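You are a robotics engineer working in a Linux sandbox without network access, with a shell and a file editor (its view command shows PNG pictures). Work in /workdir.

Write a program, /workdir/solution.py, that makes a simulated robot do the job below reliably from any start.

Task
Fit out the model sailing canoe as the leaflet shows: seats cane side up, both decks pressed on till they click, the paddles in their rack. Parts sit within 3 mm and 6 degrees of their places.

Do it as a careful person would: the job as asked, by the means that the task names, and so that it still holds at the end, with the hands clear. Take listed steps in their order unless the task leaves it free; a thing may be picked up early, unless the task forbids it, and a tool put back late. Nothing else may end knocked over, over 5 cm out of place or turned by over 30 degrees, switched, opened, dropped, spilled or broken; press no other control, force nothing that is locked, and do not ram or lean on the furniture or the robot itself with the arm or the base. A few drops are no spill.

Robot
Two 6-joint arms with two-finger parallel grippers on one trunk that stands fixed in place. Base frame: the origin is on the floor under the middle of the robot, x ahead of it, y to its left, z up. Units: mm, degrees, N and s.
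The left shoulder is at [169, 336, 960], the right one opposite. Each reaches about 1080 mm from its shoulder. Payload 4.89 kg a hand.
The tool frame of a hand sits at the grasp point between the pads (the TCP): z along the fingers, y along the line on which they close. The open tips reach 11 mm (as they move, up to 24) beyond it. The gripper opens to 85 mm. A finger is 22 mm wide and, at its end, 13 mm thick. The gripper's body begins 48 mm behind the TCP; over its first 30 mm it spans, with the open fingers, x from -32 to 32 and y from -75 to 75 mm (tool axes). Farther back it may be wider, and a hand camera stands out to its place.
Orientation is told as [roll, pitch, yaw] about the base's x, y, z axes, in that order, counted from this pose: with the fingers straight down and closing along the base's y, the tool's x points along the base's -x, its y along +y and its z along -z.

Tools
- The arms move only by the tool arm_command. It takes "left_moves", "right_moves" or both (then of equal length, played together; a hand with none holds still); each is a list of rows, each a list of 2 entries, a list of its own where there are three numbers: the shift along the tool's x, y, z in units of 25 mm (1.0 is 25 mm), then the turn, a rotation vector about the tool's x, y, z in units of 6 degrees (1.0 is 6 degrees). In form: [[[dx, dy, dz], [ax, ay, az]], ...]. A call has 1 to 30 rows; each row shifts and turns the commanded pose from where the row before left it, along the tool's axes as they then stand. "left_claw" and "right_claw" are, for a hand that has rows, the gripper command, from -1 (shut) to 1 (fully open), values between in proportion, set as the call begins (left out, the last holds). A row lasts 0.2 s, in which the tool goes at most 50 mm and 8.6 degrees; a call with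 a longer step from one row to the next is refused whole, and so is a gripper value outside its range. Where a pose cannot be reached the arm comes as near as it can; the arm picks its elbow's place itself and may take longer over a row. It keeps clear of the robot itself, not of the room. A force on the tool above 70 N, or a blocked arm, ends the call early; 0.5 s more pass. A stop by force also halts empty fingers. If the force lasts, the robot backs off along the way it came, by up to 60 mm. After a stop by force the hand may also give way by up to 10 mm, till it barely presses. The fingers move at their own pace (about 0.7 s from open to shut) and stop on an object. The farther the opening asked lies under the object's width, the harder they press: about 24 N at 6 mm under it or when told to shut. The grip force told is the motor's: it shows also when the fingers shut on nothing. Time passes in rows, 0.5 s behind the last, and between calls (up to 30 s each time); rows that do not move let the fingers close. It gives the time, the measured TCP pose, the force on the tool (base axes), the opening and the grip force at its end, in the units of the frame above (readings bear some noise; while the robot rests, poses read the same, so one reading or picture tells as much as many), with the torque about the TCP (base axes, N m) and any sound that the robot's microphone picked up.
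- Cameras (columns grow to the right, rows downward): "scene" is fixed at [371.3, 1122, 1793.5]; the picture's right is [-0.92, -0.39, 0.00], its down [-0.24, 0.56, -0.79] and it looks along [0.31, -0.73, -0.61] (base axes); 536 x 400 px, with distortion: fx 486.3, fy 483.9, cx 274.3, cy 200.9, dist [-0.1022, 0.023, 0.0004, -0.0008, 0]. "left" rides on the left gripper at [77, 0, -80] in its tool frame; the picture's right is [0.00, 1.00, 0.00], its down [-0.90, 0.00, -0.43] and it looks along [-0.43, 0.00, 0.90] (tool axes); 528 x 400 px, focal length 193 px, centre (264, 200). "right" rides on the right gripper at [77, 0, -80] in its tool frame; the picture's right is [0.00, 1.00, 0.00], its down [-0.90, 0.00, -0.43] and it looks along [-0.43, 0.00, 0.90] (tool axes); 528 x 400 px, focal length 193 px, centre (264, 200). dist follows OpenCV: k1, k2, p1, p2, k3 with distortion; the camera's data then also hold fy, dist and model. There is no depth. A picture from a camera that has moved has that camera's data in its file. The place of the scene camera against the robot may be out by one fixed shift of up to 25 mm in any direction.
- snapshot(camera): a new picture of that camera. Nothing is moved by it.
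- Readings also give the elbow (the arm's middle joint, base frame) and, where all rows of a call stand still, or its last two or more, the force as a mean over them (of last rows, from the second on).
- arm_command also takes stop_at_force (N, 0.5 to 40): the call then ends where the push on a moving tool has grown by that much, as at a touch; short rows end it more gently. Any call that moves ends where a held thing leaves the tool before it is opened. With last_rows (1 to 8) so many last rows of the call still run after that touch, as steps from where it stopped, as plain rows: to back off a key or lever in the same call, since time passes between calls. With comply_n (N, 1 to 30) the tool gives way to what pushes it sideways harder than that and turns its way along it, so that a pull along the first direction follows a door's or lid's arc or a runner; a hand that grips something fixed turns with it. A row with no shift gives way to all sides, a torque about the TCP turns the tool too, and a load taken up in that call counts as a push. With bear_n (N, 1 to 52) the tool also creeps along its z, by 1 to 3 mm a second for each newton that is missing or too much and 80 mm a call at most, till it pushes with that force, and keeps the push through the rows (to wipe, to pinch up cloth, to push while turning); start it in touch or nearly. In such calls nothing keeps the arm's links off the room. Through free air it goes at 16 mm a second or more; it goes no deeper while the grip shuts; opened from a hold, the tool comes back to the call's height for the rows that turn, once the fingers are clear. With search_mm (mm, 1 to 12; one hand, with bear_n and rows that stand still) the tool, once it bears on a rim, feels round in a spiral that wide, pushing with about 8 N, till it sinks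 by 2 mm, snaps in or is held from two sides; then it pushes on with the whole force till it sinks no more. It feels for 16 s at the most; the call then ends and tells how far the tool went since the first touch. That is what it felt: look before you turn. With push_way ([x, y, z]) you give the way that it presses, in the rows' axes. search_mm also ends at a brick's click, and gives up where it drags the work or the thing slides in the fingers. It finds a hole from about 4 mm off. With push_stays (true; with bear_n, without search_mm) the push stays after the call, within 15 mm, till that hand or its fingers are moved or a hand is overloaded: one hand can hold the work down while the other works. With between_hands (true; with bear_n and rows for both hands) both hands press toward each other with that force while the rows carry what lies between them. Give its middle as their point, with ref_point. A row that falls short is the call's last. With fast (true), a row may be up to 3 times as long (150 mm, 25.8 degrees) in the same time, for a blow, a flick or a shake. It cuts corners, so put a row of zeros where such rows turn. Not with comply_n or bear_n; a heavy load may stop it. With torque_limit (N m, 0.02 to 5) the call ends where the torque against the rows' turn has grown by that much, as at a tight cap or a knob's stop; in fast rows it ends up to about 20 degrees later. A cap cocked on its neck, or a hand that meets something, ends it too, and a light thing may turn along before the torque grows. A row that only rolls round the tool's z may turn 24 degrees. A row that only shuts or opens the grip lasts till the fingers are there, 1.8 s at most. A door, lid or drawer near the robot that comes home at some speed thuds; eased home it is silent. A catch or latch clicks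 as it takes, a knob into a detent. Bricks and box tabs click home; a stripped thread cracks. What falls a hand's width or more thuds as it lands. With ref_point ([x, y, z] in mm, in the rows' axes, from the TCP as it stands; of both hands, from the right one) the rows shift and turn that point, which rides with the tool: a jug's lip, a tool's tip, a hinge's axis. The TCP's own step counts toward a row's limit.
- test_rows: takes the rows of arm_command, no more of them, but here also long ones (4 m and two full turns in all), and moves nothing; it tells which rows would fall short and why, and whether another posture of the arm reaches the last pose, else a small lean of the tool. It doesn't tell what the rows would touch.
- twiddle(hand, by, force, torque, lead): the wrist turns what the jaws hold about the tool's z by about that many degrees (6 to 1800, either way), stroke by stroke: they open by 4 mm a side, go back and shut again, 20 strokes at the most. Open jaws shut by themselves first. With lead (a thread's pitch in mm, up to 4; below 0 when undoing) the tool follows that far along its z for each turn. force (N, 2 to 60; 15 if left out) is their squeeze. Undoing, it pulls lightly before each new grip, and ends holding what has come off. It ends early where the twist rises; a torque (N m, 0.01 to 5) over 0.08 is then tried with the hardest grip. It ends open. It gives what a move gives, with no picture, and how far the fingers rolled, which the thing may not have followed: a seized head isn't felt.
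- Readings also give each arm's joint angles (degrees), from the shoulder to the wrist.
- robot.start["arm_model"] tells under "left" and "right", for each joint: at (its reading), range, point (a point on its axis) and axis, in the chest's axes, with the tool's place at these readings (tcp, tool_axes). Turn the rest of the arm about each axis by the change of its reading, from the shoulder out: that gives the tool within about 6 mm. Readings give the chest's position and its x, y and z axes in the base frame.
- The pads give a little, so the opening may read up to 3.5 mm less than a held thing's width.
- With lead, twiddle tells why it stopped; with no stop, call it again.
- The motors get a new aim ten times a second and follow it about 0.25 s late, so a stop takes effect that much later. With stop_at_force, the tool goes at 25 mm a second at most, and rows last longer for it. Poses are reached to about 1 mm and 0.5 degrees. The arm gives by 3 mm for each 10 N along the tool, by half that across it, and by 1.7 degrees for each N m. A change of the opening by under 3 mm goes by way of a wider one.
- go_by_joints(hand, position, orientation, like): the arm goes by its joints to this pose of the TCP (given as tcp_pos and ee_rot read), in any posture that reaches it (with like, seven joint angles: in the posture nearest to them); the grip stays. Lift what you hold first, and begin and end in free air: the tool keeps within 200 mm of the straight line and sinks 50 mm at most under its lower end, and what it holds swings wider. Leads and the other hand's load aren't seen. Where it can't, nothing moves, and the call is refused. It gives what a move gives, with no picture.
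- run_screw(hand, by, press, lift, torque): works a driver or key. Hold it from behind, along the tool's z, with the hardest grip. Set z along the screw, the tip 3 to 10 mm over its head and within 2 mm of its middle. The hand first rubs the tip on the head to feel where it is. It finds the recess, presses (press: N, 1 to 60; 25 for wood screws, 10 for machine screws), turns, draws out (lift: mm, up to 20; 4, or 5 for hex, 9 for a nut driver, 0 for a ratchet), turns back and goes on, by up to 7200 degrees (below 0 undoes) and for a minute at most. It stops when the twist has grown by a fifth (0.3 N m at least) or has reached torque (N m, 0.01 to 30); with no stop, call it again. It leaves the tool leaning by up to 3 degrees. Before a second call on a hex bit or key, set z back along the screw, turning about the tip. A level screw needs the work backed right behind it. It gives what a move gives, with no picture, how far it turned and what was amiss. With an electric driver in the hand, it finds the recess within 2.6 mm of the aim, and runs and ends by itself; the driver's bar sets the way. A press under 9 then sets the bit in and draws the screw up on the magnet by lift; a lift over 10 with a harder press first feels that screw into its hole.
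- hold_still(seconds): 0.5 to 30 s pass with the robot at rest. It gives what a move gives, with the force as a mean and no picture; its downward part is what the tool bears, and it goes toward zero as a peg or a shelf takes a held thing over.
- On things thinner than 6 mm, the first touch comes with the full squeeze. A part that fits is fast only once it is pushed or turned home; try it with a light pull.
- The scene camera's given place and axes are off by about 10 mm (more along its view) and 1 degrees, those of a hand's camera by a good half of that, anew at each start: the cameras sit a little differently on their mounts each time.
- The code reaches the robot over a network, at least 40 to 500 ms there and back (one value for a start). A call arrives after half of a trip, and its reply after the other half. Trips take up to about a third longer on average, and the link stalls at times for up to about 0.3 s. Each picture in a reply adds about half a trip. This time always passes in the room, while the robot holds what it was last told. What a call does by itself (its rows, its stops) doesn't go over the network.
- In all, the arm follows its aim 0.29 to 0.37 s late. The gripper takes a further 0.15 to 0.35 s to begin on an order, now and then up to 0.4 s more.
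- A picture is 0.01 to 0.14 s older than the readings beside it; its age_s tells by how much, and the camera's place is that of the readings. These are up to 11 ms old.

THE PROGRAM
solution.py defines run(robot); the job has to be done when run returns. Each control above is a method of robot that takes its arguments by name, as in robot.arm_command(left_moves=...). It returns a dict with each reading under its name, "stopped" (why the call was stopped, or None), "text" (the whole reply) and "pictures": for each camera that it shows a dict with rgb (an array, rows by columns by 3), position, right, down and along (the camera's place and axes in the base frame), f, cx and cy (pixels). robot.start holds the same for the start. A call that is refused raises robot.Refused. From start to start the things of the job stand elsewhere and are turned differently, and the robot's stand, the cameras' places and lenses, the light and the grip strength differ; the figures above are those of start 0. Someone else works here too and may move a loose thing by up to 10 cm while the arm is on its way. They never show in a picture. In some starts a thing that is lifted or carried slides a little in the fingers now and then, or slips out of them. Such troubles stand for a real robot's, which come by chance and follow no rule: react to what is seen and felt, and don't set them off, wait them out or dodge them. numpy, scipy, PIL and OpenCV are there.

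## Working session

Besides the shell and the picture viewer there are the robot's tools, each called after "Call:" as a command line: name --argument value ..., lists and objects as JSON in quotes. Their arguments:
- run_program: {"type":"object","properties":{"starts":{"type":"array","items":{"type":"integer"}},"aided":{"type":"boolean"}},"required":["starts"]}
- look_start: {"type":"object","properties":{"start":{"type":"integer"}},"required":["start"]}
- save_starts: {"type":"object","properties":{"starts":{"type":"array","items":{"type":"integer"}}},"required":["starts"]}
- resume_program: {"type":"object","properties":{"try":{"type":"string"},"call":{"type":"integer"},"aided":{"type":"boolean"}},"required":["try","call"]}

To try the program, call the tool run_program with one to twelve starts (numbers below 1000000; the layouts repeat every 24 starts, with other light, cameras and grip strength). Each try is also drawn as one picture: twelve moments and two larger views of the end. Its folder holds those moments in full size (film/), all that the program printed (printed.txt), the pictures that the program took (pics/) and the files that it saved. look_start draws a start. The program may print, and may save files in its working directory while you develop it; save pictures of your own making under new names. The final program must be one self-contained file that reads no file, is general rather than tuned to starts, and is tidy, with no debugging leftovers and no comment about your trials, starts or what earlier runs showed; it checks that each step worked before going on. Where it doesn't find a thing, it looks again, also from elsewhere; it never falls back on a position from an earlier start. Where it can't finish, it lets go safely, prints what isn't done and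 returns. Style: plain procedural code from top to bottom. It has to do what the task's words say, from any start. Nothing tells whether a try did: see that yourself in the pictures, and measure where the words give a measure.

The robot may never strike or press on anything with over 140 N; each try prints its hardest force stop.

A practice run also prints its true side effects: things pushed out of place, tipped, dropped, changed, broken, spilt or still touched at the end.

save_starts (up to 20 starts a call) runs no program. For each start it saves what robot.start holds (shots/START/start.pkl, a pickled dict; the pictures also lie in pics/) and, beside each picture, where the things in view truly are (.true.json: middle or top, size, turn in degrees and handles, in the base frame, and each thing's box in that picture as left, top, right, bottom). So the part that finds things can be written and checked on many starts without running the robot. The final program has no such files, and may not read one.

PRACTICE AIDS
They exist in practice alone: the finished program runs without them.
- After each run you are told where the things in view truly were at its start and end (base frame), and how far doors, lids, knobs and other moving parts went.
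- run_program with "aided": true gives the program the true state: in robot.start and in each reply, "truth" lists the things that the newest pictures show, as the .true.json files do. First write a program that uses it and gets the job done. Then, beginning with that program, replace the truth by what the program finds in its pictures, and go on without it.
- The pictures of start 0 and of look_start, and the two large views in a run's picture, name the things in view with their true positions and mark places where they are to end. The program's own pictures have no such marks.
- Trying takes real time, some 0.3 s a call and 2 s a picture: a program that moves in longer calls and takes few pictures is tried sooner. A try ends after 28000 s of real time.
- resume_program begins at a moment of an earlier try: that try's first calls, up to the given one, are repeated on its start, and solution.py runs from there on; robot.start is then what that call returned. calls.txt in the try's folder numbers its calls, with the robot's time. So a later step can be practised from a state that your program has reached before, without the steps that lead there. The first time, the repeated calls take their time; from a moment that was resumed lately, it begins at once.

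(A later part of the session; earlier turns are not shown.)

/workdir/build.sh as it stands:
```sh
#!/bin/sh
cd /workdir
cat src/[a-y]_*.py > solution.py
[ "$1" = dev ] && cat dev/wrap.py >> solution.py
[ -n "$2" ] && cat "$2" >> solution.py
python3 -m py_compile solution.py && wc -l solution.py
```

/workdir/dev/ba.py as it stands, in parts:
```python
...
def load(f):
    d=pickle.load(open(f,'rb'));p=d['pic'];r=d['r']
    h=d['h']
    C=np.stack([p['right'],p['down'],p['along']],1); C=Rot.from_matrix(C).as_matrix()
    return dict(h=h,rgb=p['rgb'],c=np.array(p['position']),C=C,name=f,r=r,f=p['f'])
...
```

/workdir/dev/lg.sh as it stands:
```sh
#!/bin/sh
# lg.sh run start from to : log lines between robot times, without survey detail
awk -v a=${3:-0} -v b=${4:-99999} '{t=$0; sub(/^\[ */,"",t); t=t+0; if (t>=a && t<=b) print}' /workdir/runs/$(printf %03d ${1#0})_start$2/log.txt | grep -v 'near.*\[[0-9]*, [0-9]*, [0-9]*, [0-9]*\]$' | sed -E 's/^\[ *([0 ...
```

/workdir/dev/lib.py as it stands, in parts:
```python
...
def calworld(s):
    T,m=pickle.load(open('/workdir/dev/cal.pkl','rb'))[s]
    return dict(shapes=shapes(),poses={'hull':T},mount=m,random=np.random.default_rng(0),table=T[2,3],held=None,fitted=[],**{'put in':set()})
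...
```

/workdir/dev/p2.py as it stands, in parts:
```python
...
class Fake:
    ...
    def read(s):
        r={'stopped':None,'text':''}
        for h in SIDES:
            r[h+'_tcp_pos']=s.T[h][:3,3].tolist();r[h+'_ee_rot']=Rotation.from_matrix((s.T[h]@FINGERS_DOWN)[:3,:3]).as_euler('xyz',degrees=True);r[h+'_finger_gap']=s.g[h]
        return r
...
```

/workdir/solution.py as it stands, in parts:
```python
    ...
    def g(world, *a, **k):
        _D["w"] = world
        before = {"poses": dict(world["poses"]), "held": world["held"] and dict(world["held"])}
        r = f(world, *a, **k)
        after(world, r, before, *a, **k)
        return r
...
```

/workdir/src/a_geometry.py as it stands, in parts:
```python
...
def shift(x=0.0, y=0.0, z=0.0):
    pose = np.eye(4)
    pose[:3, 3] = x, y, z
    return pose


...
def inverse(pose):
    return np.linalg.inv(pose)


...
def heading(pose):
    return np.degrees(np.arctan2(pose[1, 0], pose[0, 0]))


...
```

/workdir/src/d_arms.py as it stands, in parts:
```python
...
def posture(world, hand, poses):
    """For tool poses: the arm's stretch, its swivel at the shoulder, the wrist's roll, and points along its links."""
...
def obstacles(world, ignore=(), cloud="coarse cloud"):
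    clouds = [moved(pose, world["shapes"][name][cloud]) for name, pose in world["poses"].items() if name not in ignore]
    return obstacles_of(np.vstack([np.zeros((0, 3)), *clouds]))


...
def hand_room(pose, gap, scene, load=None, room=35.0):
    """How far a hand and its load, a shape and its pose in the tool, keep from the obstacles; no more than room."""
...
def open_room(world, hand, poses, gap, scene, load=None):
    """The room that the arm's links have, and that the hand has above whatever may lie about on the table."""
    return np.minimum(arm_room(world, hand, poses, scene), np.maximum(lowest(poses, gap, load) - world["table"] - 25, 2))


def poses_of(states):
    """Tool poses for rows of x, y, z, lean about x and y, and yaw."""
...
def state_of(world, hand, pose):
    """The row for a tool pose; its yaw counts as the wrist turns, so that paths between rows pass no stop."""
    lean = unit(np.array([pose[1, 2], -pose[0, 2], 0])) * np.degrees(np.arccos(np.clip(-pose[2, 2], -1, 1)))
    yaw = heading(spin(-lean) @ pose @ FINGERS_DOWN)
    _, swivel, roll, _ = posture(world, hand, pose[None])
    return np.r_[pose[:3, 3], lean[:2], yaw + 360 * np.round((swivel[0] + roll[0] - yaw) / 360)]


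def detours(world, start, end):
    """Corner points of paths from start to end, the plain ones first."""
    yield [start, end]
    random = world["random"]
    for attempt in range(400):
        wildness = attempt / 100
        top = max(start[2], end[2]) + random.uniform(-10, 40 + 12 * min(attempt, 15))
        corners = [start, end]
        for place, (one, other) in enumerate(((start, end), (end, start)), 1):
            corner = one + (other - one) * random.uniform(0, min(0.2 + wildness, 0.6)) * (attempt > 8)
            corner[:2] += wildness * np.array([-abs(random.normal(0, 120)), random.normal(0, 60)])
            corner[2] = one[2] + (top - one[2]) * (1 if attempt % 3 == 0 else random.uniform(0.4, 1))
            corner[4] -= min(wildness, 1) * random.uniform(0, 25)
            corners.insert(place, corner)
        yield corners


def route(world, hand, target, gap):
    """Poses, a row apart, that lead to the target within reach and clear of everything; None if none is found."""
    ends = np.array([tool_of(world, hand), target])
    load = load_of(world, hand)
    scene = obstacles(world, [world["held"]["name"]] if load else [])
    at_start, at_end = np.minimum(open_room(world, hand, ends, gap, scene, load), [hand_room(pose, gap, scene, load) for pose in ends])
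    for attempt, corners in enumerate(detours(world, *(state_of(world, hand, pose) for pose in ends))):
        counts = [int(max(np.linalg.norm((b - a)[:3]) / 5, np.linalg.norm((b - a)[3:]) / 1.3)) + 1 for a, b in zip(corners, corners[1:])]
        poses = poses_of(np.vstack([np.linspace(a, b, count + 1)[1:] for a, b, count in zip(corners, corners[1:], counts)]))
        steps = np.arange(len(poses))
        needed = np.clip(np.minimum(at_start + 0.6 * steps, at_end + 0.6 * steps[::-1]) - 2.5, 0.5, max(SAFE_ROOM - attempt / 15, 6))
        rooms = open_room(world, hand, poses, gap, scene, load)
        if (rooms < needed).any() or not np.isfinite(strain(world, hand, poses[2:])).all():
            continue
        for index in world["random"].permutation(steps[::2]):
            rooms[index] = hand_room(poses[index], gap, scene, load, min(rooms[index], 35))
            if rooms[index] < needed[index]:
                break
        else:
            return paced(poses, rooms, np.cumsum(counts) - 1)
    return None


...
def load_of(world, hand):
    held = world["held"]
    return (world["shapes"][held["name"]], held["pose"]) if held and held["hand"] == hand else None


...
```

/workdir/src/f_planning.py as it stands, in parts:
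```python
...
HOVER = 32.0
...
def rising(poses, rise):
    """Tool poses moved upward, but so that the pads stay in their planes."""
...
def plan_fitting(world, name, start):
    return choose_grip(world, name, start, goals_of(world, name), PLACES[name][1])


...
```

```bash
cd /workdir/dev && export OMP_NUM_THREADS=1 OPENBLAS_NUM_THREADS=1 && cat > p4.py <<'E'
exec(open('p2.py').read().split('def one')[0])
s=int(sys.argv[1]);n='floor board'
w=calworld(s);w['poses']=dict(PP[s]);w.update(chest=np.array([0,0,960.]),held=None,fitted=[])
R=w['robot']=Fake(pickle.load(open('/workdir/shots/%d/start.pkl'%s,'rb')));w['reading']=R.read();w['commanded']=R.T.copy()
p=plan_fitting(w,n,w['poses'][n]);h=p['hand'];T=w['poses'][n]@p['grip']
print(h,p['cost'],state_of(w,h,T),state_of(w,h,p['goal']@p['grip']))
for k,v in w['poses'].items(): print(k,v[:3,3],round(heading(v)))
R.T[h]=rising(T,HOVER);R.g[h]=p['width'];w['commanded']=R.T.copy();w['reading']=R.read();w['held']=dict(name=n,hand=h,pose=inverse(p['grip']))
E=shift(z=32.5)@p['goal']@p['grip'];load=load_of(w,h);scene=obstacles(w,[n])
for a,b in ((R.T[h],E),):
    P=poses_of(np.linspace(state_of(w,h,a),state_of(w,h,b),12))
    print(posture(w,h,P)[0],posture(w,h,P)[2],open_room(w,h,P,26,scene,load),np.array([hand_room(q,26,scene,load) for q in P]),sep='\n')
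for z in (0,10,20,40,80):
    P=np.array([shift(z=z)@R.T[h],shift(z=z)@E]);print(z,posture(w,h,P)[0],open_room(w,h,P,26,scene,load),[hand_room(q,26,scene,load) for q in P])
print([route(w,h,E,26) is not None for i in range(5)])
E
python3 p4.py 6
```

```text
right 2.9319375131567895 [1002.94 -349.02  769.24   19.49  -14.28 -123.31] [697.72 -35.97 808.72 -24.     0.03  89.93]
short seat [854.35 384.19 747.48] -74
long seat [865.77 138.84 760.44] -11
yoke [876.74 196.05 759.64] -10
mast thwart [849.81  25.7  743.91] -11
floor board [1005.77 -345.68  744.98] 56
bow deck [ 703.58 -350.89  741.67] 121
stern deck [656.89 268.2  740.98] 164
rest [884.05 240.04 741.64] -100
block [ 898.56 -340.92  740.3 ] -89
leaflet [1118.11   39.03  739.97] -2
hull [697.71 -40.27 740.45] 0
mast [ 897.69 -296.11  745.92] 90
fore paddle [ 897.69 -340.8   745.55] -1
aft paddle [ 897.9  -381.42  745.48] -1
pennant [ 898.19 -424.83  745.78] -89
[776.79 755.02 735.82 719.38 705.86 695.38 688.07 684.02 683.3  685.95 691.95 701.26]
[-116.22  -99.04  -82.02  -65.2   -48.59  -32.23  -16.13   -0.31   15.22   30.48   45.49   60.3 ]
[ 6.59  2.    2.    2.    2.    2.    2.    2.    8.35 21.1  34.63 47.  ]
[11.15  0.    0.    0.    0.   -4.34  0.22  5.19 -1.26 -4.45 -3.17 18.27]
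0 [776.79 701.26] [ 6.59 47.  ] [np.float32(11.15461), np.float32(18.265245)]
10 [777.4  703.08] [16.59 57.  ] [np.float32(11.363869), np.float32(23.57263)]
20 [778.13 705.03] [26.59 67.  ] [np.float32(11.573135), np.float32(24.697)]
40 [779.98 709.34] [46.59 87.  ] [np.float32(12.418631), 35.0]
80 [785.2  719.56] [ 86.59 127.  ] [35.0, 35.0]
[False, False, False, True, False]
```

```bash
cd /workdir && python3 - <<'E'
s=open('src/d_arms.py').read()
i=s.index("def detours"); j=s.index("def route")
s=s[:i]+'''def detours(world, start, end):
    """Corner points of paths from start to end, the plain ones first."""
    yield [start, end]
    random = world["random"]
    for attempt in range(1000):
        wildness = min(attempt / 100, random.uniform(0.3, 2))
        top = max(start[2], end[2]) + random.uniform(-10, 40 + 12 * min(attempt, 18))
        halves = []
        for one, other in ((start, end), (end, start)):
            corner = one + (other - one) * random.uniform(0, min(0.2 + wildness, 0.6)) * (attempt > 8)
            corner[:2] += wildness * np.array([-abs(random.normal(0, 120)), random.normal(0, 60)])
            corner[2] = one[2] + (top - one[2]) * (1 if attempt % 3 == 0 else random.uniform(0.4, 1))
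            corner[4] -= min(wildness, 1) * random.uniform(0, 25)
            upward = [one + np.eye(6)[2] * (corner[2] - one[2]) * random.uniform(0.2, 1)] if attempt > 30 and random.random() < 0.6 else []
            halves.append([one, *upward, corner])
        yield halves[0] + halves[1][::-1]


'''+s[j:]
open('src/d_arms.py','w').write(s)
E
cd dev; export OMP_NUM_THREADS=1 OPENBLAS_NUM_THREADS=1; cat >> p4.py <<'E'
import lib
f=lib.detours
def g(*a):
    for i,c in enumerate(f(*a)):
        global last;last=i;yield c
lib.detours=g
for i in range(12):
    t=time.time();r=lib.route(w,h,E,26);print(r and len(r),last,'%.1fs'%(time.time()-t),end=' | ')
E
python3 p4.py 6 | tail -2
```

```text
[True, True, True, True, True]
54 44 0.6s | 55 94 0.9s | 60 26 0.5s | 55 64 0.6s | 55 33 0.4s | 54 46 0.7s | 56 38 0.7s | 53 85 1.1s | 51 49 0.7s | 57 37 0.6s | 52 15 0.3s | 51 19 0.3s | 
```

```bash
cd /workdir && ./build.sh dev && python3 -m pyflakes solution.py 2>&1 | head
```

```text
1732 solution.py
python3.13: No module named pyflakes
```

Call:
run_program --starts '[28,33,36,37]'

```text
start 28: the program ran to its end; ended at 966 s after 443 calls; force stops 0; side effects: none; picture: runs/020_start28/film.png
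truly, at the start (base frame, mm): short seat middle [830.0, 384.0, 744.0], turned 102.0 degrees; carrying yoke middle [930.0, 274.0, 760.0], turned -77.0 degrees; long seat middle [942.0, 218.0, 760.0], turned -77.0 degrees; mast thwart middle [759.0, 385.0, 744.0], turned -7.0 degrees; floor board middle [911.0, 37.0, 744.0], turned -93.0 degrees; mast middle [947.0, -204.0, 838.0], turned -96.0 degrees; pennant middle [925.0, -405.0, 783.0], turned 84.0 degrees; paddle middle [936.0, -302.0, 811.0], turned -6.0 degrees; paddle middle [932.0, -343.0, 811.0], turned -6.0 degrees; bow deck middle [769.0, -314.0, 752.0], turned -176.0 degrees; stern deck middle [666.0, 313.0, 752.0], turned -119.0 degrees; parts rest middle [920.0, 318.0, 748.0], turned -77.0 degrees; canoe hull middle [722.0, 10.0, 789.0], turned -90.0 degrees; parts block middle [936.0, -304.0, 751.0], turned -96.0 degrees; wooden triangle middle [804.0, -525.0, 748.0], turned -42.0 degrees
truly, at the end (base frame, mm): short seat middle [698.0, 122.0, 813.0], turned 90.0 degrees; carrying yoke middle [698.0, 10.0, 813.0], turned -90.0 degrees; long seat middle [698.0, -48.0, 813.0], turned -90.0 degrees; mast thwart middle [698.0, -108.0, 813.0], turned 90.0 degrees; floor board middle [698.0, 10.0, 784.0], turned -90.0 degrees; mast middle [698.0, -54.0, 872.0], turned -90.0 degrees; pennant middle [697.0, 204.0, 860.0], turned -88.0 degrees; paddle middle [779.0, 58.0, 826.0], turned -90.0 degrees; paddle middle [783.0, 122.0, 826.0], turned -90.0 degrees; bow deck middle [698.0, -169.0, 826.0], turned -90.0 degrees; stern deck middle [698.0, 189.0, 826.0], turned -90.0 degrees
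The canoe is fitted out.

start 33: the program ran to its end; ended at 1201 s after 595 calls; force stops 0; side effects: none; picture: runs/020_start33/film.png
truly, at the start (base frame, mm): short seat middle [832.0, 386.0, 757.0], turned 88.0 degrees; carrying yoke middle [882.0, 295.0, 760.0], turned -81.0 degrees; long seat middle [891.0, 238.0, 760.0], turned -81.0 degrees; mast thwart middle [718.0, 353.0, 744.0], turned -163.0 degrees; floor board middle [892.0, 113.0, 744.0], turned 50.0 degrees; mast middle [859.0, -84.0, 838.0], turned -84.0 degrees; pennant middle [880.0, -285.0, 783.0], turned 96.0 degrees; paddle middle [869.0, -181.0, 811.0], turned 6.0 degrees; paddle middle [873.0, -222.0, 811.0], turned 6.0 degrees; bow deck middle [757.0, -274.0, 752.0], turned -25.0 degrees; stern deck middle [740.0, 467.0, 752.0], turned 165.0 degrees; parts rest middle [875.0, 340.0, 748.0], turned -81.0 degrees; canoe hull middle [722.0, 60.0, 789.0], turned -90.0 degrees; parts block middle [870.0, -184.0, 751.0], turned -84.0 degrees
truly, at the end (base frame, mm): short seat middle [698.0, 172.0, 813.0], turned 90.0 degrees; carrying yoke middle [698.0, 60.0, 813.0], turned -90.0 degrees; long seat middle [698.0, 2.0, 813.0], turned -90.0 degrees; mast thwart middle [698.0, -57.0, 813.0], turned 90.0 degrees; floor board middle [698.0, 60.0, 784.0], turned -90.0 degrees; mast middle [698.0, -4.0, 872.0], turned -90.0 degrees; pennant middle [698.0, 254.0, 860.0], turned -91.0 degrees; paddle middle [783.0, 108.0, 826.0], turned -90.0 degrees; paddle middle [783.0, 172.0, 826.0], turned -90.0 degrees; bow deck middle [698.0, -119.0, 826.0], turned -90.0 degrees; stern deck middle [698.0, 239.0, 826.0], turned -90.0 degrees
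The canoe is fitted out.

start 36: the program ran to its end; ended at 1044 s after 406 calls; force stops 0; side effects: none; picture: runs/020_start36/film.png
truly, at the start (base frame, mm): short seat middle [920.0, 241.0, 760.0], turned -108.0 degrees; carrying yoke middle [959.0, 134.0, 760.0], turned -75.0 degrees; long seat middle [975.0, 78.0, 760.0], turned -75.0 degrees; mast thwart middle [941.0, 332.0, 744.0], turned 100.0 degrees; floor board middle [918.0, -179.0, 744.0], turned -34.0 degrees; mast middle [887.0, -320.0, 838.0], turned -75.0 degrees; pennant middle [940.0, -515.0, 783.0], turned 105.0 degrees; paddle middle [912.0, -415.0, 811.0], turned 15.0 degrees; paddle middle [923.0, -454.0, 811.0], turned 15.0 degrees; bow deck middle [684.0, -393.0, 752.0], turned -70.0 degrees; stern deck middle [714.0, 253.0, 752.0], turned -53.0 degrees; canoe hull middle [722.0, -90.0, 789.0], turned -90.0 degrees; parts block middle [913.0, -417.0, 751.0], turned -75.0 degrees
truly, at the end (base frame, mm): short seat middle [698.0, 22.0, 813.0], turned -90.0 degrees; carrying yoke middle [698.0, -90.0, 813.0], turned -90.0 degrees; long seat middle [698.0, -148.0, 813.0], turned -90.0 degrees; mast thwart middle [941.0, 332.0, 744.0], turned 100.0 degrees; floor board middle [698.0, -90.0, 784.0], turned 90.0 degrees; mast middle [887.0, -320.0, 838.0], turned -75.0 degrees; pennant middle [940.0, -515.0, 783.0], turned 105.0 degrees; paddle middle [912.0, -415.0, 811.0], turned 15.0 degrees; paddle middle [923.0, -454.0, 811.0], turned 15.0 degrees; bow deck middle [684.0, -393.0, 752.0], turned -70.0 degrees; stern deck middle [714.0, 253.0, 752.0], turned -53.0 degrees
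Not fitted: mast thwart, bow deck, stern deck, aft paddle, fore paddle, mast, pennant

start 37: the program ran to its end; ended at 899 s after 390 calls; force stops 0; side effects: none; picture: runs/020_start37/film.png
truly, at the start (base frame, mm): short seat middle [881.0, 439.0, 747.0], turned -33.0 degrees; carrying yoke middle [922.0, 231.0, 760.0], turned -89.0 degrees; long seat middle [923.0, 173.0, 760.0], turned -89.0 degrees; mast thwart middle [782.0, 430.0, 744.0], turned -132.0 degrees; floor board middle [898.0, 0.0, 744.0], turned 127.0 degrees; mast middle [894.0, -254.0, 838.0], turned -104.0 degrees; pennant middle [844.0, -450.0, 783.0], turned 75.0 degrees; paddle middle [870.0, -349.0, 811.0], turned -15.0 degrees; paddle middle [860.0, -389.0, 811.0], turned -15.0 degrees; bow deck middle [725.0, -375.0, 752.0], turned 157.0 degrees; stern deck middle [742.0, 328.0, 752.0], turned 85.0 degrees; canoe hull middle [722.0, 10.0, 789.0], turned -90.0 degrees; parts block middle [870.0, -351.0, 751.0], turned -105.0 degrees; wooden triangle middle [804.0, -525.0, 748.0], turned -42.0 degrees; parts rest middle [922.0, 276.0, 748.0], turned -89.0 degrees
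truly, at the end (base frame, mm): short seat middle [698.0, 122.0, 813.0], turned -90.0 degrees; carrying yoke middle [698.0, 10.0, 813.0], turned -90.0 degrees; long seat middle [698.0, -48.0, 813.0], turned -90.0 degrees; mast thwart middle [698.0, -108.0, 813.0], turned -90.0 degrees; floor board middle [698.0, 10.0, 784.0], turned 90.0 degrees; mast middle [697.0, -54.0, 872.0], turned -90.0 degrees; pennant middle [698.0, 204.0, 860.0], turned -90.0 degrees; paddle middle [782.0, 58.0, 826.0], turned -90.0 degrees; paddle middle [780.0, 122.0, 826.0], turned -90.0 degrees; bow deck middle [698.0, -169.0, 826.0], turned -90.0 degrees; stern deck middle [698.0, 189.0, 826.0], turned -90.0 degrees
The canoe is fitted out.
```

View /workdir/runs/020_start37/film.png

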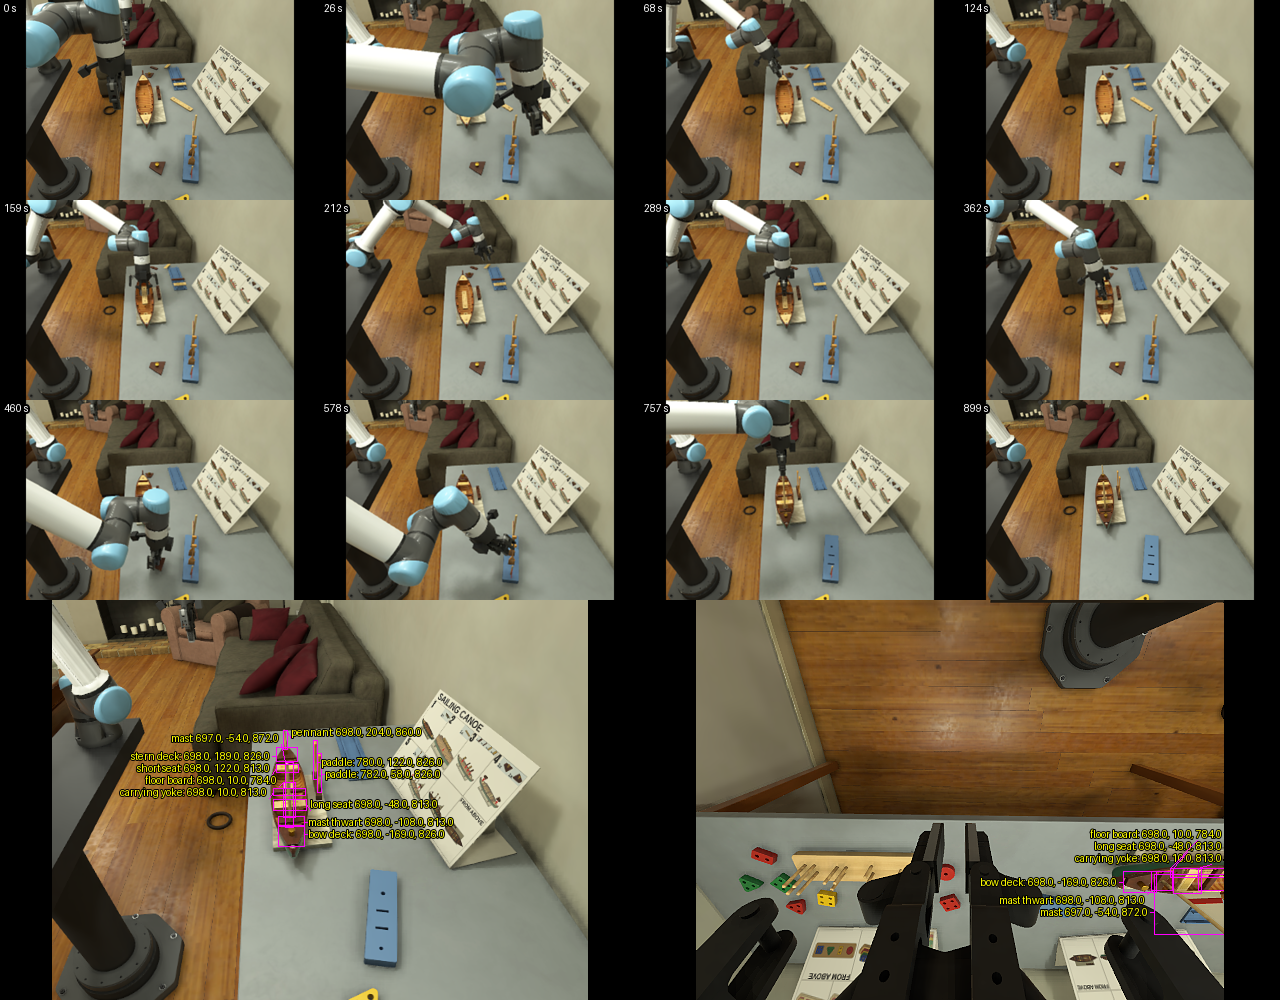

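```bash
cd /workdir; W=180 dev/lg.sh 20 37
```

```text
77 p16] hull True (([698.3, 9.4, 740.6]), (0.04)) [([-0.1, 5.2, 2.5, 0.2, 0.4, -0.2]), ([ 4.9, 2.4, -3.1, 0.4, -0.6, -0.5])]
77 p16] survey: missing []
130 p19] near floor board [898.6 -1. 745.2] hd -53 tilt 1 moved 0.2/1.0 met 0.78 col 0.84 [16, 17, 18]
130 p19] plan floor board ('left', 'cost 2.3 w 26 open 38', ([897. , 0.5, 768.8, -9.1, -8. , -52.6]), 'to', ([698.3, 11.5, 808.2, -12. , -0. , -90. ]))
154 p22] grip share 0.95/489 change [ 0.7 -0.1 -0.2 0.1 0.3 0.2] met 0.81 col 0.82
154 p22] take floor board gap 26.0
159 p23] grip share 0.85/455 change [-0.3 -0.3 0.3 -0. 0.1 0.1] met 0.74 col 0.79
159 p23] aim [-0.5 0.3 0.1 0. -0. -0. ]
162 p24] grip share 0.97/475 change [-0.1 0.3 0.2 0. -0. -0. ] met 0.75 col 0.75
162 p24] aim [-0.3 0.2 0. 0. -0. -0. ]
170 p24] bear 3 off [ 0.1 -0.5 -0.4 0.1 -0.1 0.3] F [0.1, -0.04, -0.22]
170 p25] home share 0.90/486
175 p25] insert
184 p27] seated floor board [-0.2 0. -0.4 0. 0. 0.4] met 0.83 col 0.80 [25, 26]
184 p27] ===== floor board
204 p30] near short seat [881.6 439.1 747. ] hd -123 tilt 15 moved 0.4/1.1 met 0.81 col 0.77 [27, 28, 29]
204 p30] plan short seat ('left', 'cost 2.5 w 26 open 38', ([878.2, 445.7, 771.7, 2.1, -18.4, 59. ]), 'to', ([701.7, 121.4, 839.1, -0. , -12. , 0. ]))
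224 p33] grip share 0.95/494 change [ 0.4 -0.2 -0. 0.1 0. -0.2] met 0.83 col 0.40
224 p33] take short seat gap 25.9
230 p34] grip share 0.90/477 change [-0. 0. -0.1 -0.1 -0. 0.1] met 0.80 col 0.17
230 p34] aim [ 0.1 0. 0. -0. -0. 0. ]
232 p35] grip share 0.97/496 change [-0.4 0. -0.4 -0. 0. -0. ] met 0.81 col 0.17
232 p35] aim [ 0.3 0.3 0.1 -0. -0. 0. ]
238 p35] bear 3 off [ 0.2 -0. 0.1 0.2 0. 0.3] F [-0.02, -0.11, 1.34]
238 p36] home share 0.93/494
243 p36] insert
250 p38] seated short seat [ 0. 0.2 -0.5 0. -0.3 -0. ] met 0.66 col 0.58 [36, 37]
250 p38] ===== short seat
268 p41] near yoke [922.3 231.4 760.2] hd -179 tilt 0 moved 0.5/0.8 met 0.84 col 0.82 [38, 39, 40]
268 p41] plan yoke ('left', 'cost -0.0 w 14 open 26', ([922.4, 231.4, 778.9, 0. , 0.2, 0.7]), 'to', ([698.3, 9.4, 832.3, -0. , -0. , 0. ]))
282 p44] grip share 0.93/492 change [ 0. -0. -0. -0. 0.1 -0.2] met 0.85 col 0.79
282 p44] take yoke gap 14.0
286 p45] grip share 0.82/464 change [-0. -0.4 0.7 0.1 0. 0. ] met 0.81 col 0.73
286 p45] aim [-0.4 0.1 -0.3 -0. -0. 0. ]
289 p46] grip share 0.83/403 change [ 0.1 -0.1 -0.4 -0. -0. 0. ] met 0.76 col 0.66
289 p46] aim [-0.3 0.3 -0.3 0. -0. 0. ]
297 p46] bear 3 off [-0.1 -0.2 -0.6 -0.1 0.1 -0.1] F [-0.22, 0.34, 1.43]
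297 p47] home share 0.83/494
303 p47] insert
309 p49] seated yoke [ 0.1 0.2 0.8 0. -1.8 -0.4] met 0.58 col 0.50 [47, 48]
309 p49] ===== yoke
327 p52] near long seat [922.7 173.3 760.8] hd -179 tilt 0 moved 0.8/0.5 met 0.82 col 0.74 [49, 50, 51]
327 p52] plan long seat ('left', 'cost -0.0 w 26 open 38', ([920.5, 173.4, 780.8, 0. , -12.5, 0.7]), 'to', ([696.3, -48.6, 833.6, -0. , -12. , 0. ]))
342 p55] grip share 0.95/436 change [-0.1 -0.1 -0.1 -0. 0.4 -0.2] met 0.84 col 0.27
342 p55] take long seat gap 25.9
347 p56] grip share 0.88/430 change [ 0.2 -0.2 -0.4 0. 0. 0. ] met 0.72 col 0.02
347 p56] aim [-0.1 0.3 -0. 0. -0. -0. ]
350 p57] grip share 0.97/477 change [-0.5 0.1 0.3 0. 0. 0. ] met 0.81 col 0.01
350 p57] aim [-0. 0.4 -0.1 0. 0. 0. ]
357 p57] bear 3 off [ 0.3 -0. 0.1 -0. 0.1 -0.2] F [-0.21, 0.3, 1.42]
357 p58] home share 0.93/485
362 p58] insert
368 p60] seated long seat [ 0. 0.1 -0.1 -0. -0.2 -0.2] met 0.77 col 0.79 [58, 59]
368 p60] ===== long seat
388 p63] near mast thwart [782. 429.7 744.3] hd -42 tilt 0 moved 0.5/0.6 met 0.91 col 0.87 [60, 61, 62]
388 p63] plan mast thwart ('left', 'cost 0.5 w 20 open 32', ([782.1, 429.8, 765.6, -0.2, 0.4, -41.8]), 'to', ([ 698.4, -108.6, 834.9, -0. , -0. , 0. ]))
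402 p66] grip share 0.89/469 change [ 0.1 -0.1 0.2 -0. -0.6 -0.1] met 0.85 col 0.75
402 p66] take mast thwart gap 19.9
409 p67] grip share 0.53/479 change [ 0.3 -0.1 -0.1 0.1 0. -0. ] met 0.82 col 0.71
409 p67] aim [-0.3 0.3 -0.1 -0. 0. 0. ]
412 p68] grip share 0.73/424 change [ 0.1 0.1 0.1 0. 0. -0. ] met 0.75 col 0.61
412 p68] aim [-0.3 0.2 -0. 0. 0. -0. ]
418 p68] bear 3 off [-0.2 -0.2 0.2 0.2 -0.3 0.2] F [-0.16, -0.04, 1.47]
418 p69] home share 0.71/421
423 p69] insert
429 p71] seated mast thwart [ 0. -0.2 0.4 0. -0.3 0.3] met 0.72 col 0.55 [69, 70]
429 p71] ===== mast thwart
445 p73] near bow deck [ 727.5 -376.3 740.9] hd 157 tilt 1 moved 0.3/0.1 met 0.80 col 0.76 [71, 72]
445 p73] plan bow deck ('right', 'cost 0.1 w 16 open 28', ([ 727.8, -376.7, 775. , 0.6, 0.5, -23.2]), 'to', ([ 698.4, -167.6, 848.8, -0. , -0. , 90. ]))
460 p76] grip share 0.82/419 change [-0.1 -0.7 0.3 0.2 -0. -0.3] met 0.60 col 0.41
460 p76] take bow deck gap 15.5
467 p77] grip share 0.46/418 change [ 1.3 -0.1 -0.4 0. 0.1 -0.1] met 0.66 col 0.06
467 p77] aim [ 0. 0. -0. -0. 0. 0.]
470 p78] grip share 0.65/427 change [0.2 0.5 0.4 0. 0. 0. ] met 0.69 col -0.05
470 p78] aim [-0.1 0. -0. 0. 0. -0. ]
483 p78] ! right ['bear_n'] ['heard: snap'] gap 15.5 [697.8, -165.3, 849.0]
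483 p78] bear 3 off [-0.3 0. 0.1 -0.2 0.1 0. ] F [0.03, -0.02, 1.22]
483 p78] home 
488 p78] insert
496 p80] seated bow deck [-0.1 0. -0.5 1. -0.4 0.3] met 0.70 col 0.67 [78, 79]
496 p80] ===== bow deck
511 p82] near stern deck [741.9 329.1 740.4] hd -95 tilt 0 moved 0.3/0.1 met 0.86 col 0.81 [80, 81]
511 p82] plan stern deck ('left', 'cost 0.1 w 16 open 28', ([742.1, 329.3, 774.5, -0.4, 0.2, -95.3]), 'to', ([698.1, 186.4, 848.7, -0. , -0. , 90. ]))
530 p85] grip share 0.78/478 change [ 0.2 -0.2 -0.3 0.2 -0.4 -0.2] met 0.81 col 0.39
530 p85] take stern deck gap 16.0
540 p86] grip share 0.46/484 change [ 0.5 -0.1 0.5 0.2 0.2 -0. ] met 0.83 col 0.40
540 p86] aim [ 0.1 0. 0.1 0. -0. -0. ]
543 p87] grip share 0.75/447 change [ 0.1 0.1 -0.2 -0. 0.1 0. ] met 0.82 col 0.38
543 p87] aim [ 0. -0. 0.1 0. -0. -0. ]
553 p87] ! left ['bear_n'] ['heard: snap'] gap 16.0 [698.3, 186.7, 848.4]
553 p87] bear 3 off [ 0.1 0.1 0. 0.1 -0. -0.2] F [-1.12, -0.05, 1.61]
553 p87] home 
557 p87] insert
567 p89] seated stern deck [-0. 0.1 0. -1.1 -0.4 -0.6] met 0.76 col 0.55 [87, 88]
567 p89] ===== stern deck
588 p91] near aft paddle [ 859.6 -392. 746.1] hd -15 tilt 2 moved 0.8/0.9 met 0.80 col 0.45 [89, 90]
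588 p91] plan aft paddle ('right', 'cost 0.3 w 18 open 30', ([ 860.2, -388.6, 888.9, 9.4, -2.7, 74.9]), 'to', ([778.1, 121.5, 903.9, -0. , -12. , 0. ]))
602 p94] grip share 0.78/433 change [-1. -0.6 0.5 0.1 -0.6 -0.1] met 0.83 col 0.66
602 p94] take aft paddle gap 17.9
609 p95] grip share 0.72/438 change [-0.8 -0.1 -0.2 0. -0. -0.1] met 0.80 col 0.16
609 p95] aim [ 0. -0.2 0.1 0. -0. 0. ]
612 p96] grip share 0.88/420 change [-0. 0.1 0.1 0. 0. 0.1] met 0.81 col 0.24
612 p96] aim [ 0.4 -0.2 0.1 0. -0. -0. ]
624 p96] bear 3 off [ 0.2 -0.4 -0.3 0. -0. 0.1] F [-0.11, -0.05, 1.77]
624 p97] home share 0.89/420
630 p97] insert
646 p99] seated aft paddle [-0. 0. -0.1 0.4 0.2 0.2] met 0.79 col 0.53 [97, 98]
646 p99] ===== aft paddle
669 p101] near fore paddle [ 870.3 -352.2 746.3] hd -15 tilt 3 moved 0.4/1.5 met 0.78 col 0.47 [99, 100]
669 p101] plan fore paddle ('right', 'cost 0.2 w 18 open 30', ([ 871.6, -346.4, 889. , 8.5, -2.4, 74.9]), 'to', ([778.1, 57.5, 903.9, -0. , -12. , 0. ]))
682 p104] grip share 0.79/430 change [-1.1 0.4 0.4 -0.1 -0.8 -0. ] met 0.74 col 0.67
682 p104] take fore paddle gap 18.0
689 p105] grip share 0.67/418 change [-0.7 -0.2 0. 0. 0. 0.1] met 0.83 col 0.16
689 p105] aim [-0. -0.3 0.1 -0. -0. -0.1]
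692 p106] grip share 0.89/405 change [ 0.5 -0.1 -0.4 -0. 0.1 -0. ] met 0.83 col 0.25
692 p106] aim [-0.1 -0.2 0.1 0. -0. -0. ]
700 p106] bear 3 off [ 0.3 0.1 0. 0. 0.1 -0. ] F [-0.03, 0.06, 1.91]
700 p107] home share 0.90/425
705 p107] insert
722 p109] seated fore paddle [-0.3 -0. -0.5 -0.1 2. 0.1] met 0.86 col 0.43 [107, 108]
722 p109] ===== fore paddle
737 p111] near mast [ 881.4 -308.5 746.5] hd 76 tilt 4 moved 0.3/0.7 met 0.85 col 0.39 [109, 110]
737 p111] plan mast ('right', 'cost 0.1 w 8 open 20', ([ 884.1, -296.3, 941.3, -3.6, 0.8, -13.9]), 'to', ([ 698.4, -108.5, 975.8, -0. , -0. , 0. ]))
753 p114] grip share 0.95/422 change [-0.4 -1.2 0.3 0.4 -0.1 -0.3] met 0.90 col 0.71
753 p114] take mast gap 8.2
757 p115] grip share 0.84/430 change [ 0.2 -0.2 0. 0. 0.1 -0. ] met 0.90 col 0.64
757 p115] aim [ 0.1 -0. -0. -0. -0. -0. ]
760 p116] grip share 0.92/429 change [ 0.1 0.2 -0.3 -0.1 0. -0. ] met 0.88 col 0.62
760 p116] aim [ 0.3 -0.2 0. -0. -0. -0. ]
773 p116] bear 3 off [-0.3 0.3 0.6 0. -0.2 0.1] F [0.05, 0.07, -0.26]
773 p117] home share 0.83/423
780 p117] insert
789 p119] seated mast [ 0.1 -1. -0.7 -3.2 -0.4 0.3] met 0.78 col 0.51 [117, 118]
789 p119] ===== mast
805 p121] near pennant [ 848.9 -433.3 745.8] hd -105 tilt 3 moved 1.6/1.0 met 0.81 col 0.58 [119, 120]
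805 p121] plan pennant ('right', 'cost 0.5 w 6 open 18', ([ 849.1, -438.6, 834.1, 8.7, 9.3, -29.5]), 'to', ([696.1, 187. , 913. , -3.1, -11.6, 165. ]))
819 p124] grip share 0.78/142 change [ 0.4 -0. 0.2 -0.1 0.1 0. ] met 0.77 col 0.36
819 p124] take pennant gap 5.9
830 p125] grip share 0.56/177 change [ 1.1 0.9 0.2 -0.1 0.2 -0. ] met 0.78 col -0.05
830 p125] aim [ 0.2 -0.5 0.1 -0. -0. -0.1]
832 p126] grip share 0.70/199 change [-0.1 -0.2 -0.1 0.1 0. -0. ] met 0.75 col -0.13
832 p126] aim [ 0.2 -0.4 0.1 -0. -0. -0. ]
851 p126] bear 3 off [-0.6 0.1 -2.2 -0. -0.2 0.1] F [-0.09, -0.01, 1.21]
851 p127] home share 0.66/170
858 p127] insert
874 p129] seated pennant [ 0.1 -0.4 -1.6 -3.3 -0.4 -0.2] met 0.82 col 0.56 [127, 128]
874 p129] ===== pennant
889 p131] seated floor board [-0. -0.2 -0.3 -1.7 -0. 0.3] met 0.87 col 0.59 [129, 130]
889 p131] seated short seat [ 0.1 0.1 -0.5 0. -1.9 -0.5] met 0.74 col 0.76 [129, 130]
889 p131] seated yoke [ 0. 0.1 -0. 0. -0.2 -0.2] met 0.74 col 0.35 [129, 130]
889 p131] seated long seat [ 0.1 0.4 -0.1 0. -1.4 0.5] met 0.80 col 0.61 [129, 130]
889 p131] seated mast thwart [-0. -0.1 0.9 -0. 1. 0.6] met 0.71 col 0.21 [129, 130]
889 p131] seated bow deck [-0. -0. 1. 0.8 -0.7 0.1] met 0.84 col 0.51 [129, 130]
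889 p131] seated stern deck [-0. 0. -0.5 -0.3 0.2 -0.1] met 0.81 col 0.48 [129, 130]
889 p131] seated aft paddle [ 0. -0. -0.1 -0.1 -0.3 1.2] met 0.82 col 0.60 [129, 130]
889 p131] seated fore paddle [-0.3 -0. -0.6 -0.4 2.2 0.3] met 0.79 col 0.51 [129, 130]
889 p131] seated mast [ 0. -1.1 -0.1 -3.2 -0.1 0.6] met 0.58 col 0.14 [129, 130]
889 p131] seated pennant [ 0.1 -0.3 0.1 -2.5 -0.7 -0.6] met 0.70 col 0.49 [129, 130]
```

```bash
cd /workdir && W=200 dev/lg.sh 20 36 | awk '/===== long seat/ {f=1} f' | head -40; for s in 28 33; do echo == $s; W=170 dev/lg.sh 20 $s | grep -E '\*\*|SLID|!|survey'; done
```

```text
385 p60] ===== long seat
405 p63] near mast thwart [940.4 332.5 744.2] hd 10 tilt 1 moved 0.6/0.7 met 0.84 col 0.85 [60, 61, 62]
405 p63] plan mast thwart ('left', 'cost 0.7 w 20 open 32', ([938.4, 331.9, 767.2, 2.6, -11.7, 10.1]), 'to', ([ 695.5, -208. , 836.6, -0. , -12. , -0.1]))
416 p64] ! left ['stop_at_force'] ['stopped in row 6 (left hand): the force on the tool changed by as much as was asked; the commanded pose now li'] gap 32.2 [937.1, 332.4, 781.4]
417 p64] ** take failed mast thwart gap 32.2
447 p72] hull True (([697.8, -90. , 740.5]), (-0.08)) [([-0. , -0.5, 0.3, -0.7, -0.2, -0.2]), ([-0.3, 2.1, -5.7, -0.4, 0. , -0.1])]
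447 p72] survey: missing []
490 p75] near mast thwart [940.5 332.5 744.4] hd 10 tilt 0 moved 0.5/0.8 met 0.83 col 0.85 [72, 73, 74]
490 p75] plan mast thwart ('left', 'cost 0.7 w 20 open 32', ([938.3, 332.2, 767.4, 1.8, -12. , 10.1]), 'to', ([ 695.5, -208. , 836.6, -0. , -12. , -0.1]))
503 p76] ! left ['stop_at_force'] ['stopped in row 7 (left hand): the force on the tool changed by as much as was asked; the commanded pose now li'] gap 32.0 [937.4, 331.8, 781.2]
504 p76] ** take failed mast thwart gap 31.7
534 p84] hull True (([697.8, -90. , 740.5]), (-0.08)) [([-0. , -0.5, 0.3, -0.7, -0.2, -0.2]), ([-0.3, 2.1, -5.7, -0.4, 0. , -0.1])]
534 p84] survey: missing []
569 p87] near mast thwart [940.6 332.6 744. ] hd 10 tilt 0 moved 0.7/0.2 met 0.82 col 0.86 [84, 85, 86]
569 p87] plan mast thwart ('left', 'cost 0.7 w 20 open 32', ([938.5, 332.2, 767.1, 2.2, -12. , 10. ]), 'to', ([ 695.5, -208. , 836.6, -0. , -12. , -0.1]))
580 p88] ! left ['stop_at_force'] ['stopped in row 6 (left hand): the force on the tool changed by as much as was asked; the commanded pose now li'] gap 32.0 [938.7, 333.0, 781.0]
582 p88] ** take failed mast thwart gap 32.0
611 p96] hull True (([697.8, -90. , 740.5]), (-0.08)) [([-0. , -0.5, 0.3, -0.7, -0.2, -0.2]), ([-0.3, 2.1, -5.7, -0.4, 0. , -0.1])]
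611 p96] survey: missing []
652 p99] near mast thwart [940.5 332.5 744. ] hd 10 tilt 0 moved 0.9/0.8 met 0.85 col 0.85 [96, 97, 98]
652 p99] plan mast thwart ('left', 'cost 0.9 w 20 open 32', ([943.6, 333.1, 767. , 2.1, -12.1, 10.1]), 'to', ([ 700.9, -208. , 836.6, -0. , -12. , -0.1]))
663 p100] ! left ['stop_at_force'] ['stopped in row 10 (left hand): the force on the tool changed by as much as was asked; the commanded pose now l'] gap 31.9 [943.7, 331.8, 771.0]
665 p100] ** take failed mast thwart gap 31.9
695 p108] hull True (([697.8, -90. , 740.5]), (-0.08)) [([-0. , -0.5, 0.3, -0.7, -0.2, -0.2]), ([-0.3, 2.1, -5.7, -0.4, 0. , -0.1])]
695 p108] survey: missing []
736 p111] near mast thwart [940.4 332.5 744.3] hd 10 tilt 0 moved 0.6/0.3 met 0.83 col 0.85 [108, 109, 110]
736 p111] plan mast thwart ('left', 'cost 0.7 w 20 open 32', ([938.3, 332.1, 767.3, 2.3, -11.9, 10.2]), 'to', ([ 695.5, -208. , 836.6, -0. , -12. , -0.1]))
746 p112] ! left ['stop_at_force'] ['stopped in row 7 (left hand): the force on the tool changed by as much as was asked; the commanded pose now li'] gap 32.2 [937.4, 331.5, 780.9]
748 p112] ** take failed mast thwart gap 32.2
777 p120] hull True (([697.8, -90. , 740.5]), (-0.08)) [([-0. , -0.5, 0.3, -0.7, -0.2, -0.2]), ([-0.3, 2.1, -5.7, -0.4, 0. , -0.1])]
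777 p120] survey: missing []
813 p123] near mast thwart [940.4 332.7 744.4] hd 10 tilt 1 moved 0.5/0.5 met 0.84 col 0.86 [120, 121, 122]
813 p123] plan mast thwart ('left', 'cost 0.7 w 20 open 32', ([938.2, 332.1, 767.5, 2.6, -12.1, 10.1]), 'to', ([ 695.5, -208. , 836.6, -0. , -12. , -0.1]))
824 p124] ! left ['stop_at_force'] ['stopped in row 7 (left hand): the force on the tool changed by as much as was asked; the commanded pose now li'] gap 32.2 [938.3, 331.9, 781.2]
826 p124] ** take failed mast thwart gap 32.2
855 p132] hull True (([697.8, -90. , 740.5]), (-0.08)) [([-0. , -0.5, 0.3, -0.7, -0.2, -0.2]), ([-0.3, 2.1, -5.7, -0.4, 0. , -0.1])]
855 p132] survey: missing []
896 p135] near mast thwart [940.7 332.7 744.2] hd 10 tilt 0 moved 0.5/0.9 met 0.83 col 0.86 [132, 133, 134]
896 p135] plan mast thwart ('left', 'cost 0.7 w 20 open 32', ([938.5, 332.2, 767.2, 2.4, -12.1, 10. ]), 'to', ([ 695.5, -208. , 836.6, -0. , -12. , -0.1]))
908 p136] ! left ['stop_at_force'] ['stopped in row 6 (left hand): the force on the tool changed by as much as was asked; the commanded pose now li'] gap 32.0 [939.0, 331.8, 781.3]
== 28
79 p16] survey: missing []
490 p78] ! right ['bear_n'] ['heard: snap'] gap 15.9 [697.9, -167.0, 849.3]
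545 p87] ! left ['bear_n'] ['heard: snap'] gap 15.7 [698.0, 186.5, 848.4]
602 p95] grip share 0.73/416 SLID [-0.1 0. -3.9 0. -0. -0. ] change [ 1.8 0.1 3.4 -0.1 0.1 0.1] met 0.80 col 0.25
859 p127] ** not home share 0.87/365
876 p130] ** not home share 0.89/384
895 p133] ** not home share 0.63/359 SLID [ 0. 0. 0.4 5. 0. -0. ]
918 p136] home share 0.74/381 SLID [ 0. 0. 0.3 1.7 0. -0. ]
== 33
77 p16] survey: missing []
446 p78] ! right ['bear_n'] ['heard: snap'] gap 15.5 [698.0, -118.1, 849.4]
502 p87] ! left ['bear_n'] ['heard: snap'] gap 16.0 [698.1, 237.8, 849.0]
557 p95] grip share 0.76/381 SLID [-0.1 -0. -0.6 0. 0. -0. ] change [-0.7 0.2 0.2 -0. -0.1 0. ] met 0.82 col 0.06
567 p97] home share 0.82/395 SLID [-0. 0. 0.1 -0. -1. 0. ]
692 p114] grip share 0.86/455 SLID [ 0.1 -0. -0.5 -0.1 0.5 -0. ] change [-1.5 -1.2 0.8 0.2 -0.4 -0.3] met 0.90 col 0.69
794 p127] ** not home share 0.68/399 SLID [ 0. 0. 0.1 1.8 -1. -0. ]
808 p130] ** not home share 0.73/398 SLID [ 0. 0. 0.3 2.4 -1.4 -0. ]
830 p133] ** not home share 0.70/407 SLID [-0. -0. 0.2 1.6 -0.9 -0. ]
856 p136] ** not home share 0.72/398
883 p139] ** not home share 0.58/417
907 p142] ** not home share 0.72/441 SLID [ 0. 0. 0.2 2. -1.2 -0. ]
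932 p145] ** not home share 0.61/412
950 p148] ** not home share 0.89/456 SLID [ 0. 0. 0.2 1. -0.6 -0. ]
969 p151] ** not home share 0.83/426
983 p154] ** not home share 0.95/392
1006 p157] ** not home share 0.64/414 SLID [ 0. 0. 0. 3.2 -1.8 -0. ]
1024 p160] ** not home share 0.73/422 SLID [ 0.1 0.2 0.6 0.4 -0.2 -0. ]
1036 p163] ** not home share 0.98/406
1038 p163] ** insert failed
1051 p163] ! right ['stop_at_force'] ['stopped in row 14 (right hand): the force on the tool changed by as much as was asked; the commanded pose now '] gap 6.0 [882.1, -2
1088 p171] survey: missing []
1153 p179] home share 0.67/357 SLID [ 0. 0. -0. 1.9 -0.5 -0. ]
```

```bash
cd /workdir && for s in 28 33; do echo == $s; W=150 dev/lg.sh 20 $s | grep -E 'seated .*paddle' | head -2;  W=150 dev/lg.sh 20 $s | awk '/near pennant/ {f=1} /===== pennant/ {f=0} f' | grep -E 'plan|bear|home|seated|near|aim' | awk '/aim/{a=$0; next} {if (a!="") {sub(/^[0-9]+ p[0-9]+\] /,"",a); printf "%s ", substr(a,1,22)}; a=""; print}' | sed -E 's/ F \[/ F[/; s/ share.*//' ; done | cut -c1-150
```

```text
== 28
647 p99] seated aft paddle [-0.4 -0. -0.4 0.1 2.8 -0.9] met 0.79 col 0.54 [97, 98]
725 p109] seated fore paddle [ 0.2 -0. -0.3 -0.3 -1.4 -1.1] met 0.75 col 0.43 [107, 108]
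818 p121] near pennant [ 927.1 -389. 745.5] hd -97 tilt 3 moved 1.1/1.2 met 0.79 col 0.53 [119, 120]
818 p121] plan pennant ('right', 'cost 0.7 w 6 open 18', ([ 924.4, -389.9, 834. , -9.9, -0.5, -97.1]), 'to', ([698.2, 184.8, 913.2, 12. , -0. , 89.9])
aim [-0.8 0. 0. 0. -0. 859 p126] bear 3 off [ 0.6 -0.1 12.9 0.3 0.2 -0.3] F[0.12, 0.18, 2.94]
859 p127] ** not home
aim [-0.6 -0.2 0. 0. - 876 p129] bear 3 off [ 1.2 0.3 12.8 -0.2 -0. -0.3] F[-0.02, -0.1, 2.94]
876 p130] ** not home
aim [-0.6 0.2 0.1 0. - 895 p132] bear 3 off [-0.7 0.2 -2. 0. -0. 0.1] F[0.42, 0.16, 0.12]
895 p133] ** not home
aim [-0.5 0. 0. 0. -0. 918 p135] bear 3 off [-0.1 0.2 -2.2 -0. -0. 0.2] F[-0.08, -0.04, 1.79]
918 p136] home
941 p138] seated pennant [ 0.1 -0.4 -1.5 -3.1 -1.2 3.4] met 0.72 col 0.50 [136, 137]
== 33
590 p99] seated aft paddle [-0.4 -0. -0.6 -0.2 3.5 -0.5] met 0.83 col 0.59 [97, 98]
664 p109] seated fore paddle [-0.4 -0. -0.2 -0.2 2.7 0.1] met 0.80 col 0.52 [107, 108]
756 p121] near pennant [ 879.1 -268.1 745.8] hd -84 tilt 3 moved 1.1/0.6 met 0.89 col 0.62 [119, 120]
756 p121] plan pennant ('right', 'cost 0.9 w 6 open 18', ([ 879.7, -271. , 834.2, -7.8, 4.7, -114.1]), 'to', ([696.9, 234.8, 913.3, 10.4, -6. , 60.1])
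aim [ 0.5 -0. 0.1 0. 0 794 p126] bear 3 off [-0.2 -0.1 3.3 0. 0.2 -0.2] F[-0.11, -0.03, 2.89]
794 p127] ** not home
aim [ 0.6 -0.1 0.1 0.  808 p129] bear 3 off [ 0.5 -0.1 2.9 0.2 -0.3 -0.1] F[-0.15, -0.03, 2.78]
808 p130] ** not home
aim [ 0.5 -0. 0.1 0. 0 830 p132] bear 3 off [-0.3 -0.2 3.3 0.3 -0.1 0.4] F[0.16, 0.1, 3.03]
830 p133] ** not home
aim [ 0.4 -0. 0.1 0. 0 856 p135] bear 3 off [ 0.3 0.7 3.5 -0.1 0.2 0.3] F[-0.39, -0.12, 2.84]
856 p136] ** not home
aim [ 0.7 -0.1 0.1 0.  883 p138] bear 3 off [-0.3 -0.8 3. 0.1 -0.1 -0.2] F[-0.28, -0.07, 3.08]
883 p139] ** not home
aim [ 0.4 -0. 0. 0. 0. 907 p141] bear 3 off [1.6 0.6 3.1 0.1 0.3 0.4] F[0.03, -0.06, 2.65]
907 p142] ** not home
aim [ 0.6 -0. 0.1 0. 0 932 p144] bear 3 off [-0.8 -1.1 3.5 0. -0.1 -0.1] F[-0.24, 0.05, 2.83]
932 p145] ** not home
aim [ 0.5 -0.1 0. 0. 0 950 p147] bear 3 off [ 0.5 -0.8 17.7 -0.2 0.1 -0. ] F[0.06, 0.13, 3.66]
950 p148] ** not home
aim [ 0.6 0. 0.1 0. 0. 969 p150] bear 3 off [-0.8 0.6 17.5 0. -0. 0. ] F[0.17, 0.18, 3.52]
969 p151] ** not home
aim [ 0.5 0.1 0.1 0. 0 983 p153] bear 3 off [ 1.5 0.4 17.9 0.1 0.3 0.1] F[-0.05, -0.26, 3.56]
983 p154] ** not home
aim [ 0.6 -0.1 0.1 0.  1006 p156] bear 3 off [-1.2 -0.1 2.8 0.1 0.2 0. ] F[-0.09, -0.13, 2.99]
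1006 p157] ** not home
aim [ 0.6 0.1 0.1 0. 0 1024 p159] bear 3 off [-0.2 1.1 17.3 -0. 0.2 -0.1] F[0.51, 0.01, 3.48]
1024 p160] ** not home
aim [ 0.5 0.1 0.1 0. 0 1036 p162] bear 3 off [ 0.2 -1.5 17.2 -0.1 0. 0.1] F[0.17, 0.16, 3.28]
1036 p163] ** not home
1111 p173] near pennant [ 877.3 -267.3 746.3] hd -80 tilt 5 moved 3.3/4.6 met 0.75 col 0.53 [171, 172]
1111 p173] plan pennant ('right', 'cost 1.1 w 6 open 18', ([ 883.3, -270.9, 834.5, -8.3, 4.6, -94. ]), 'to', ([697.4, 234.6, 913.3, 11.6, -3.1, 75.1])
aim [ 0.9 0.2 0.1 0. - 1153 p178] bear 3 off [ 0.2 0.6 -1.7 -0.1 0.2 -0.2] F[-0.11, 0.34, 0.17]
1153 p179] home
1176 p181] seated pennant [-0.1 -0.4 -1.8 -3.4 0.8 -0.2] met 0.82 col 0.39 [179, 180]
```

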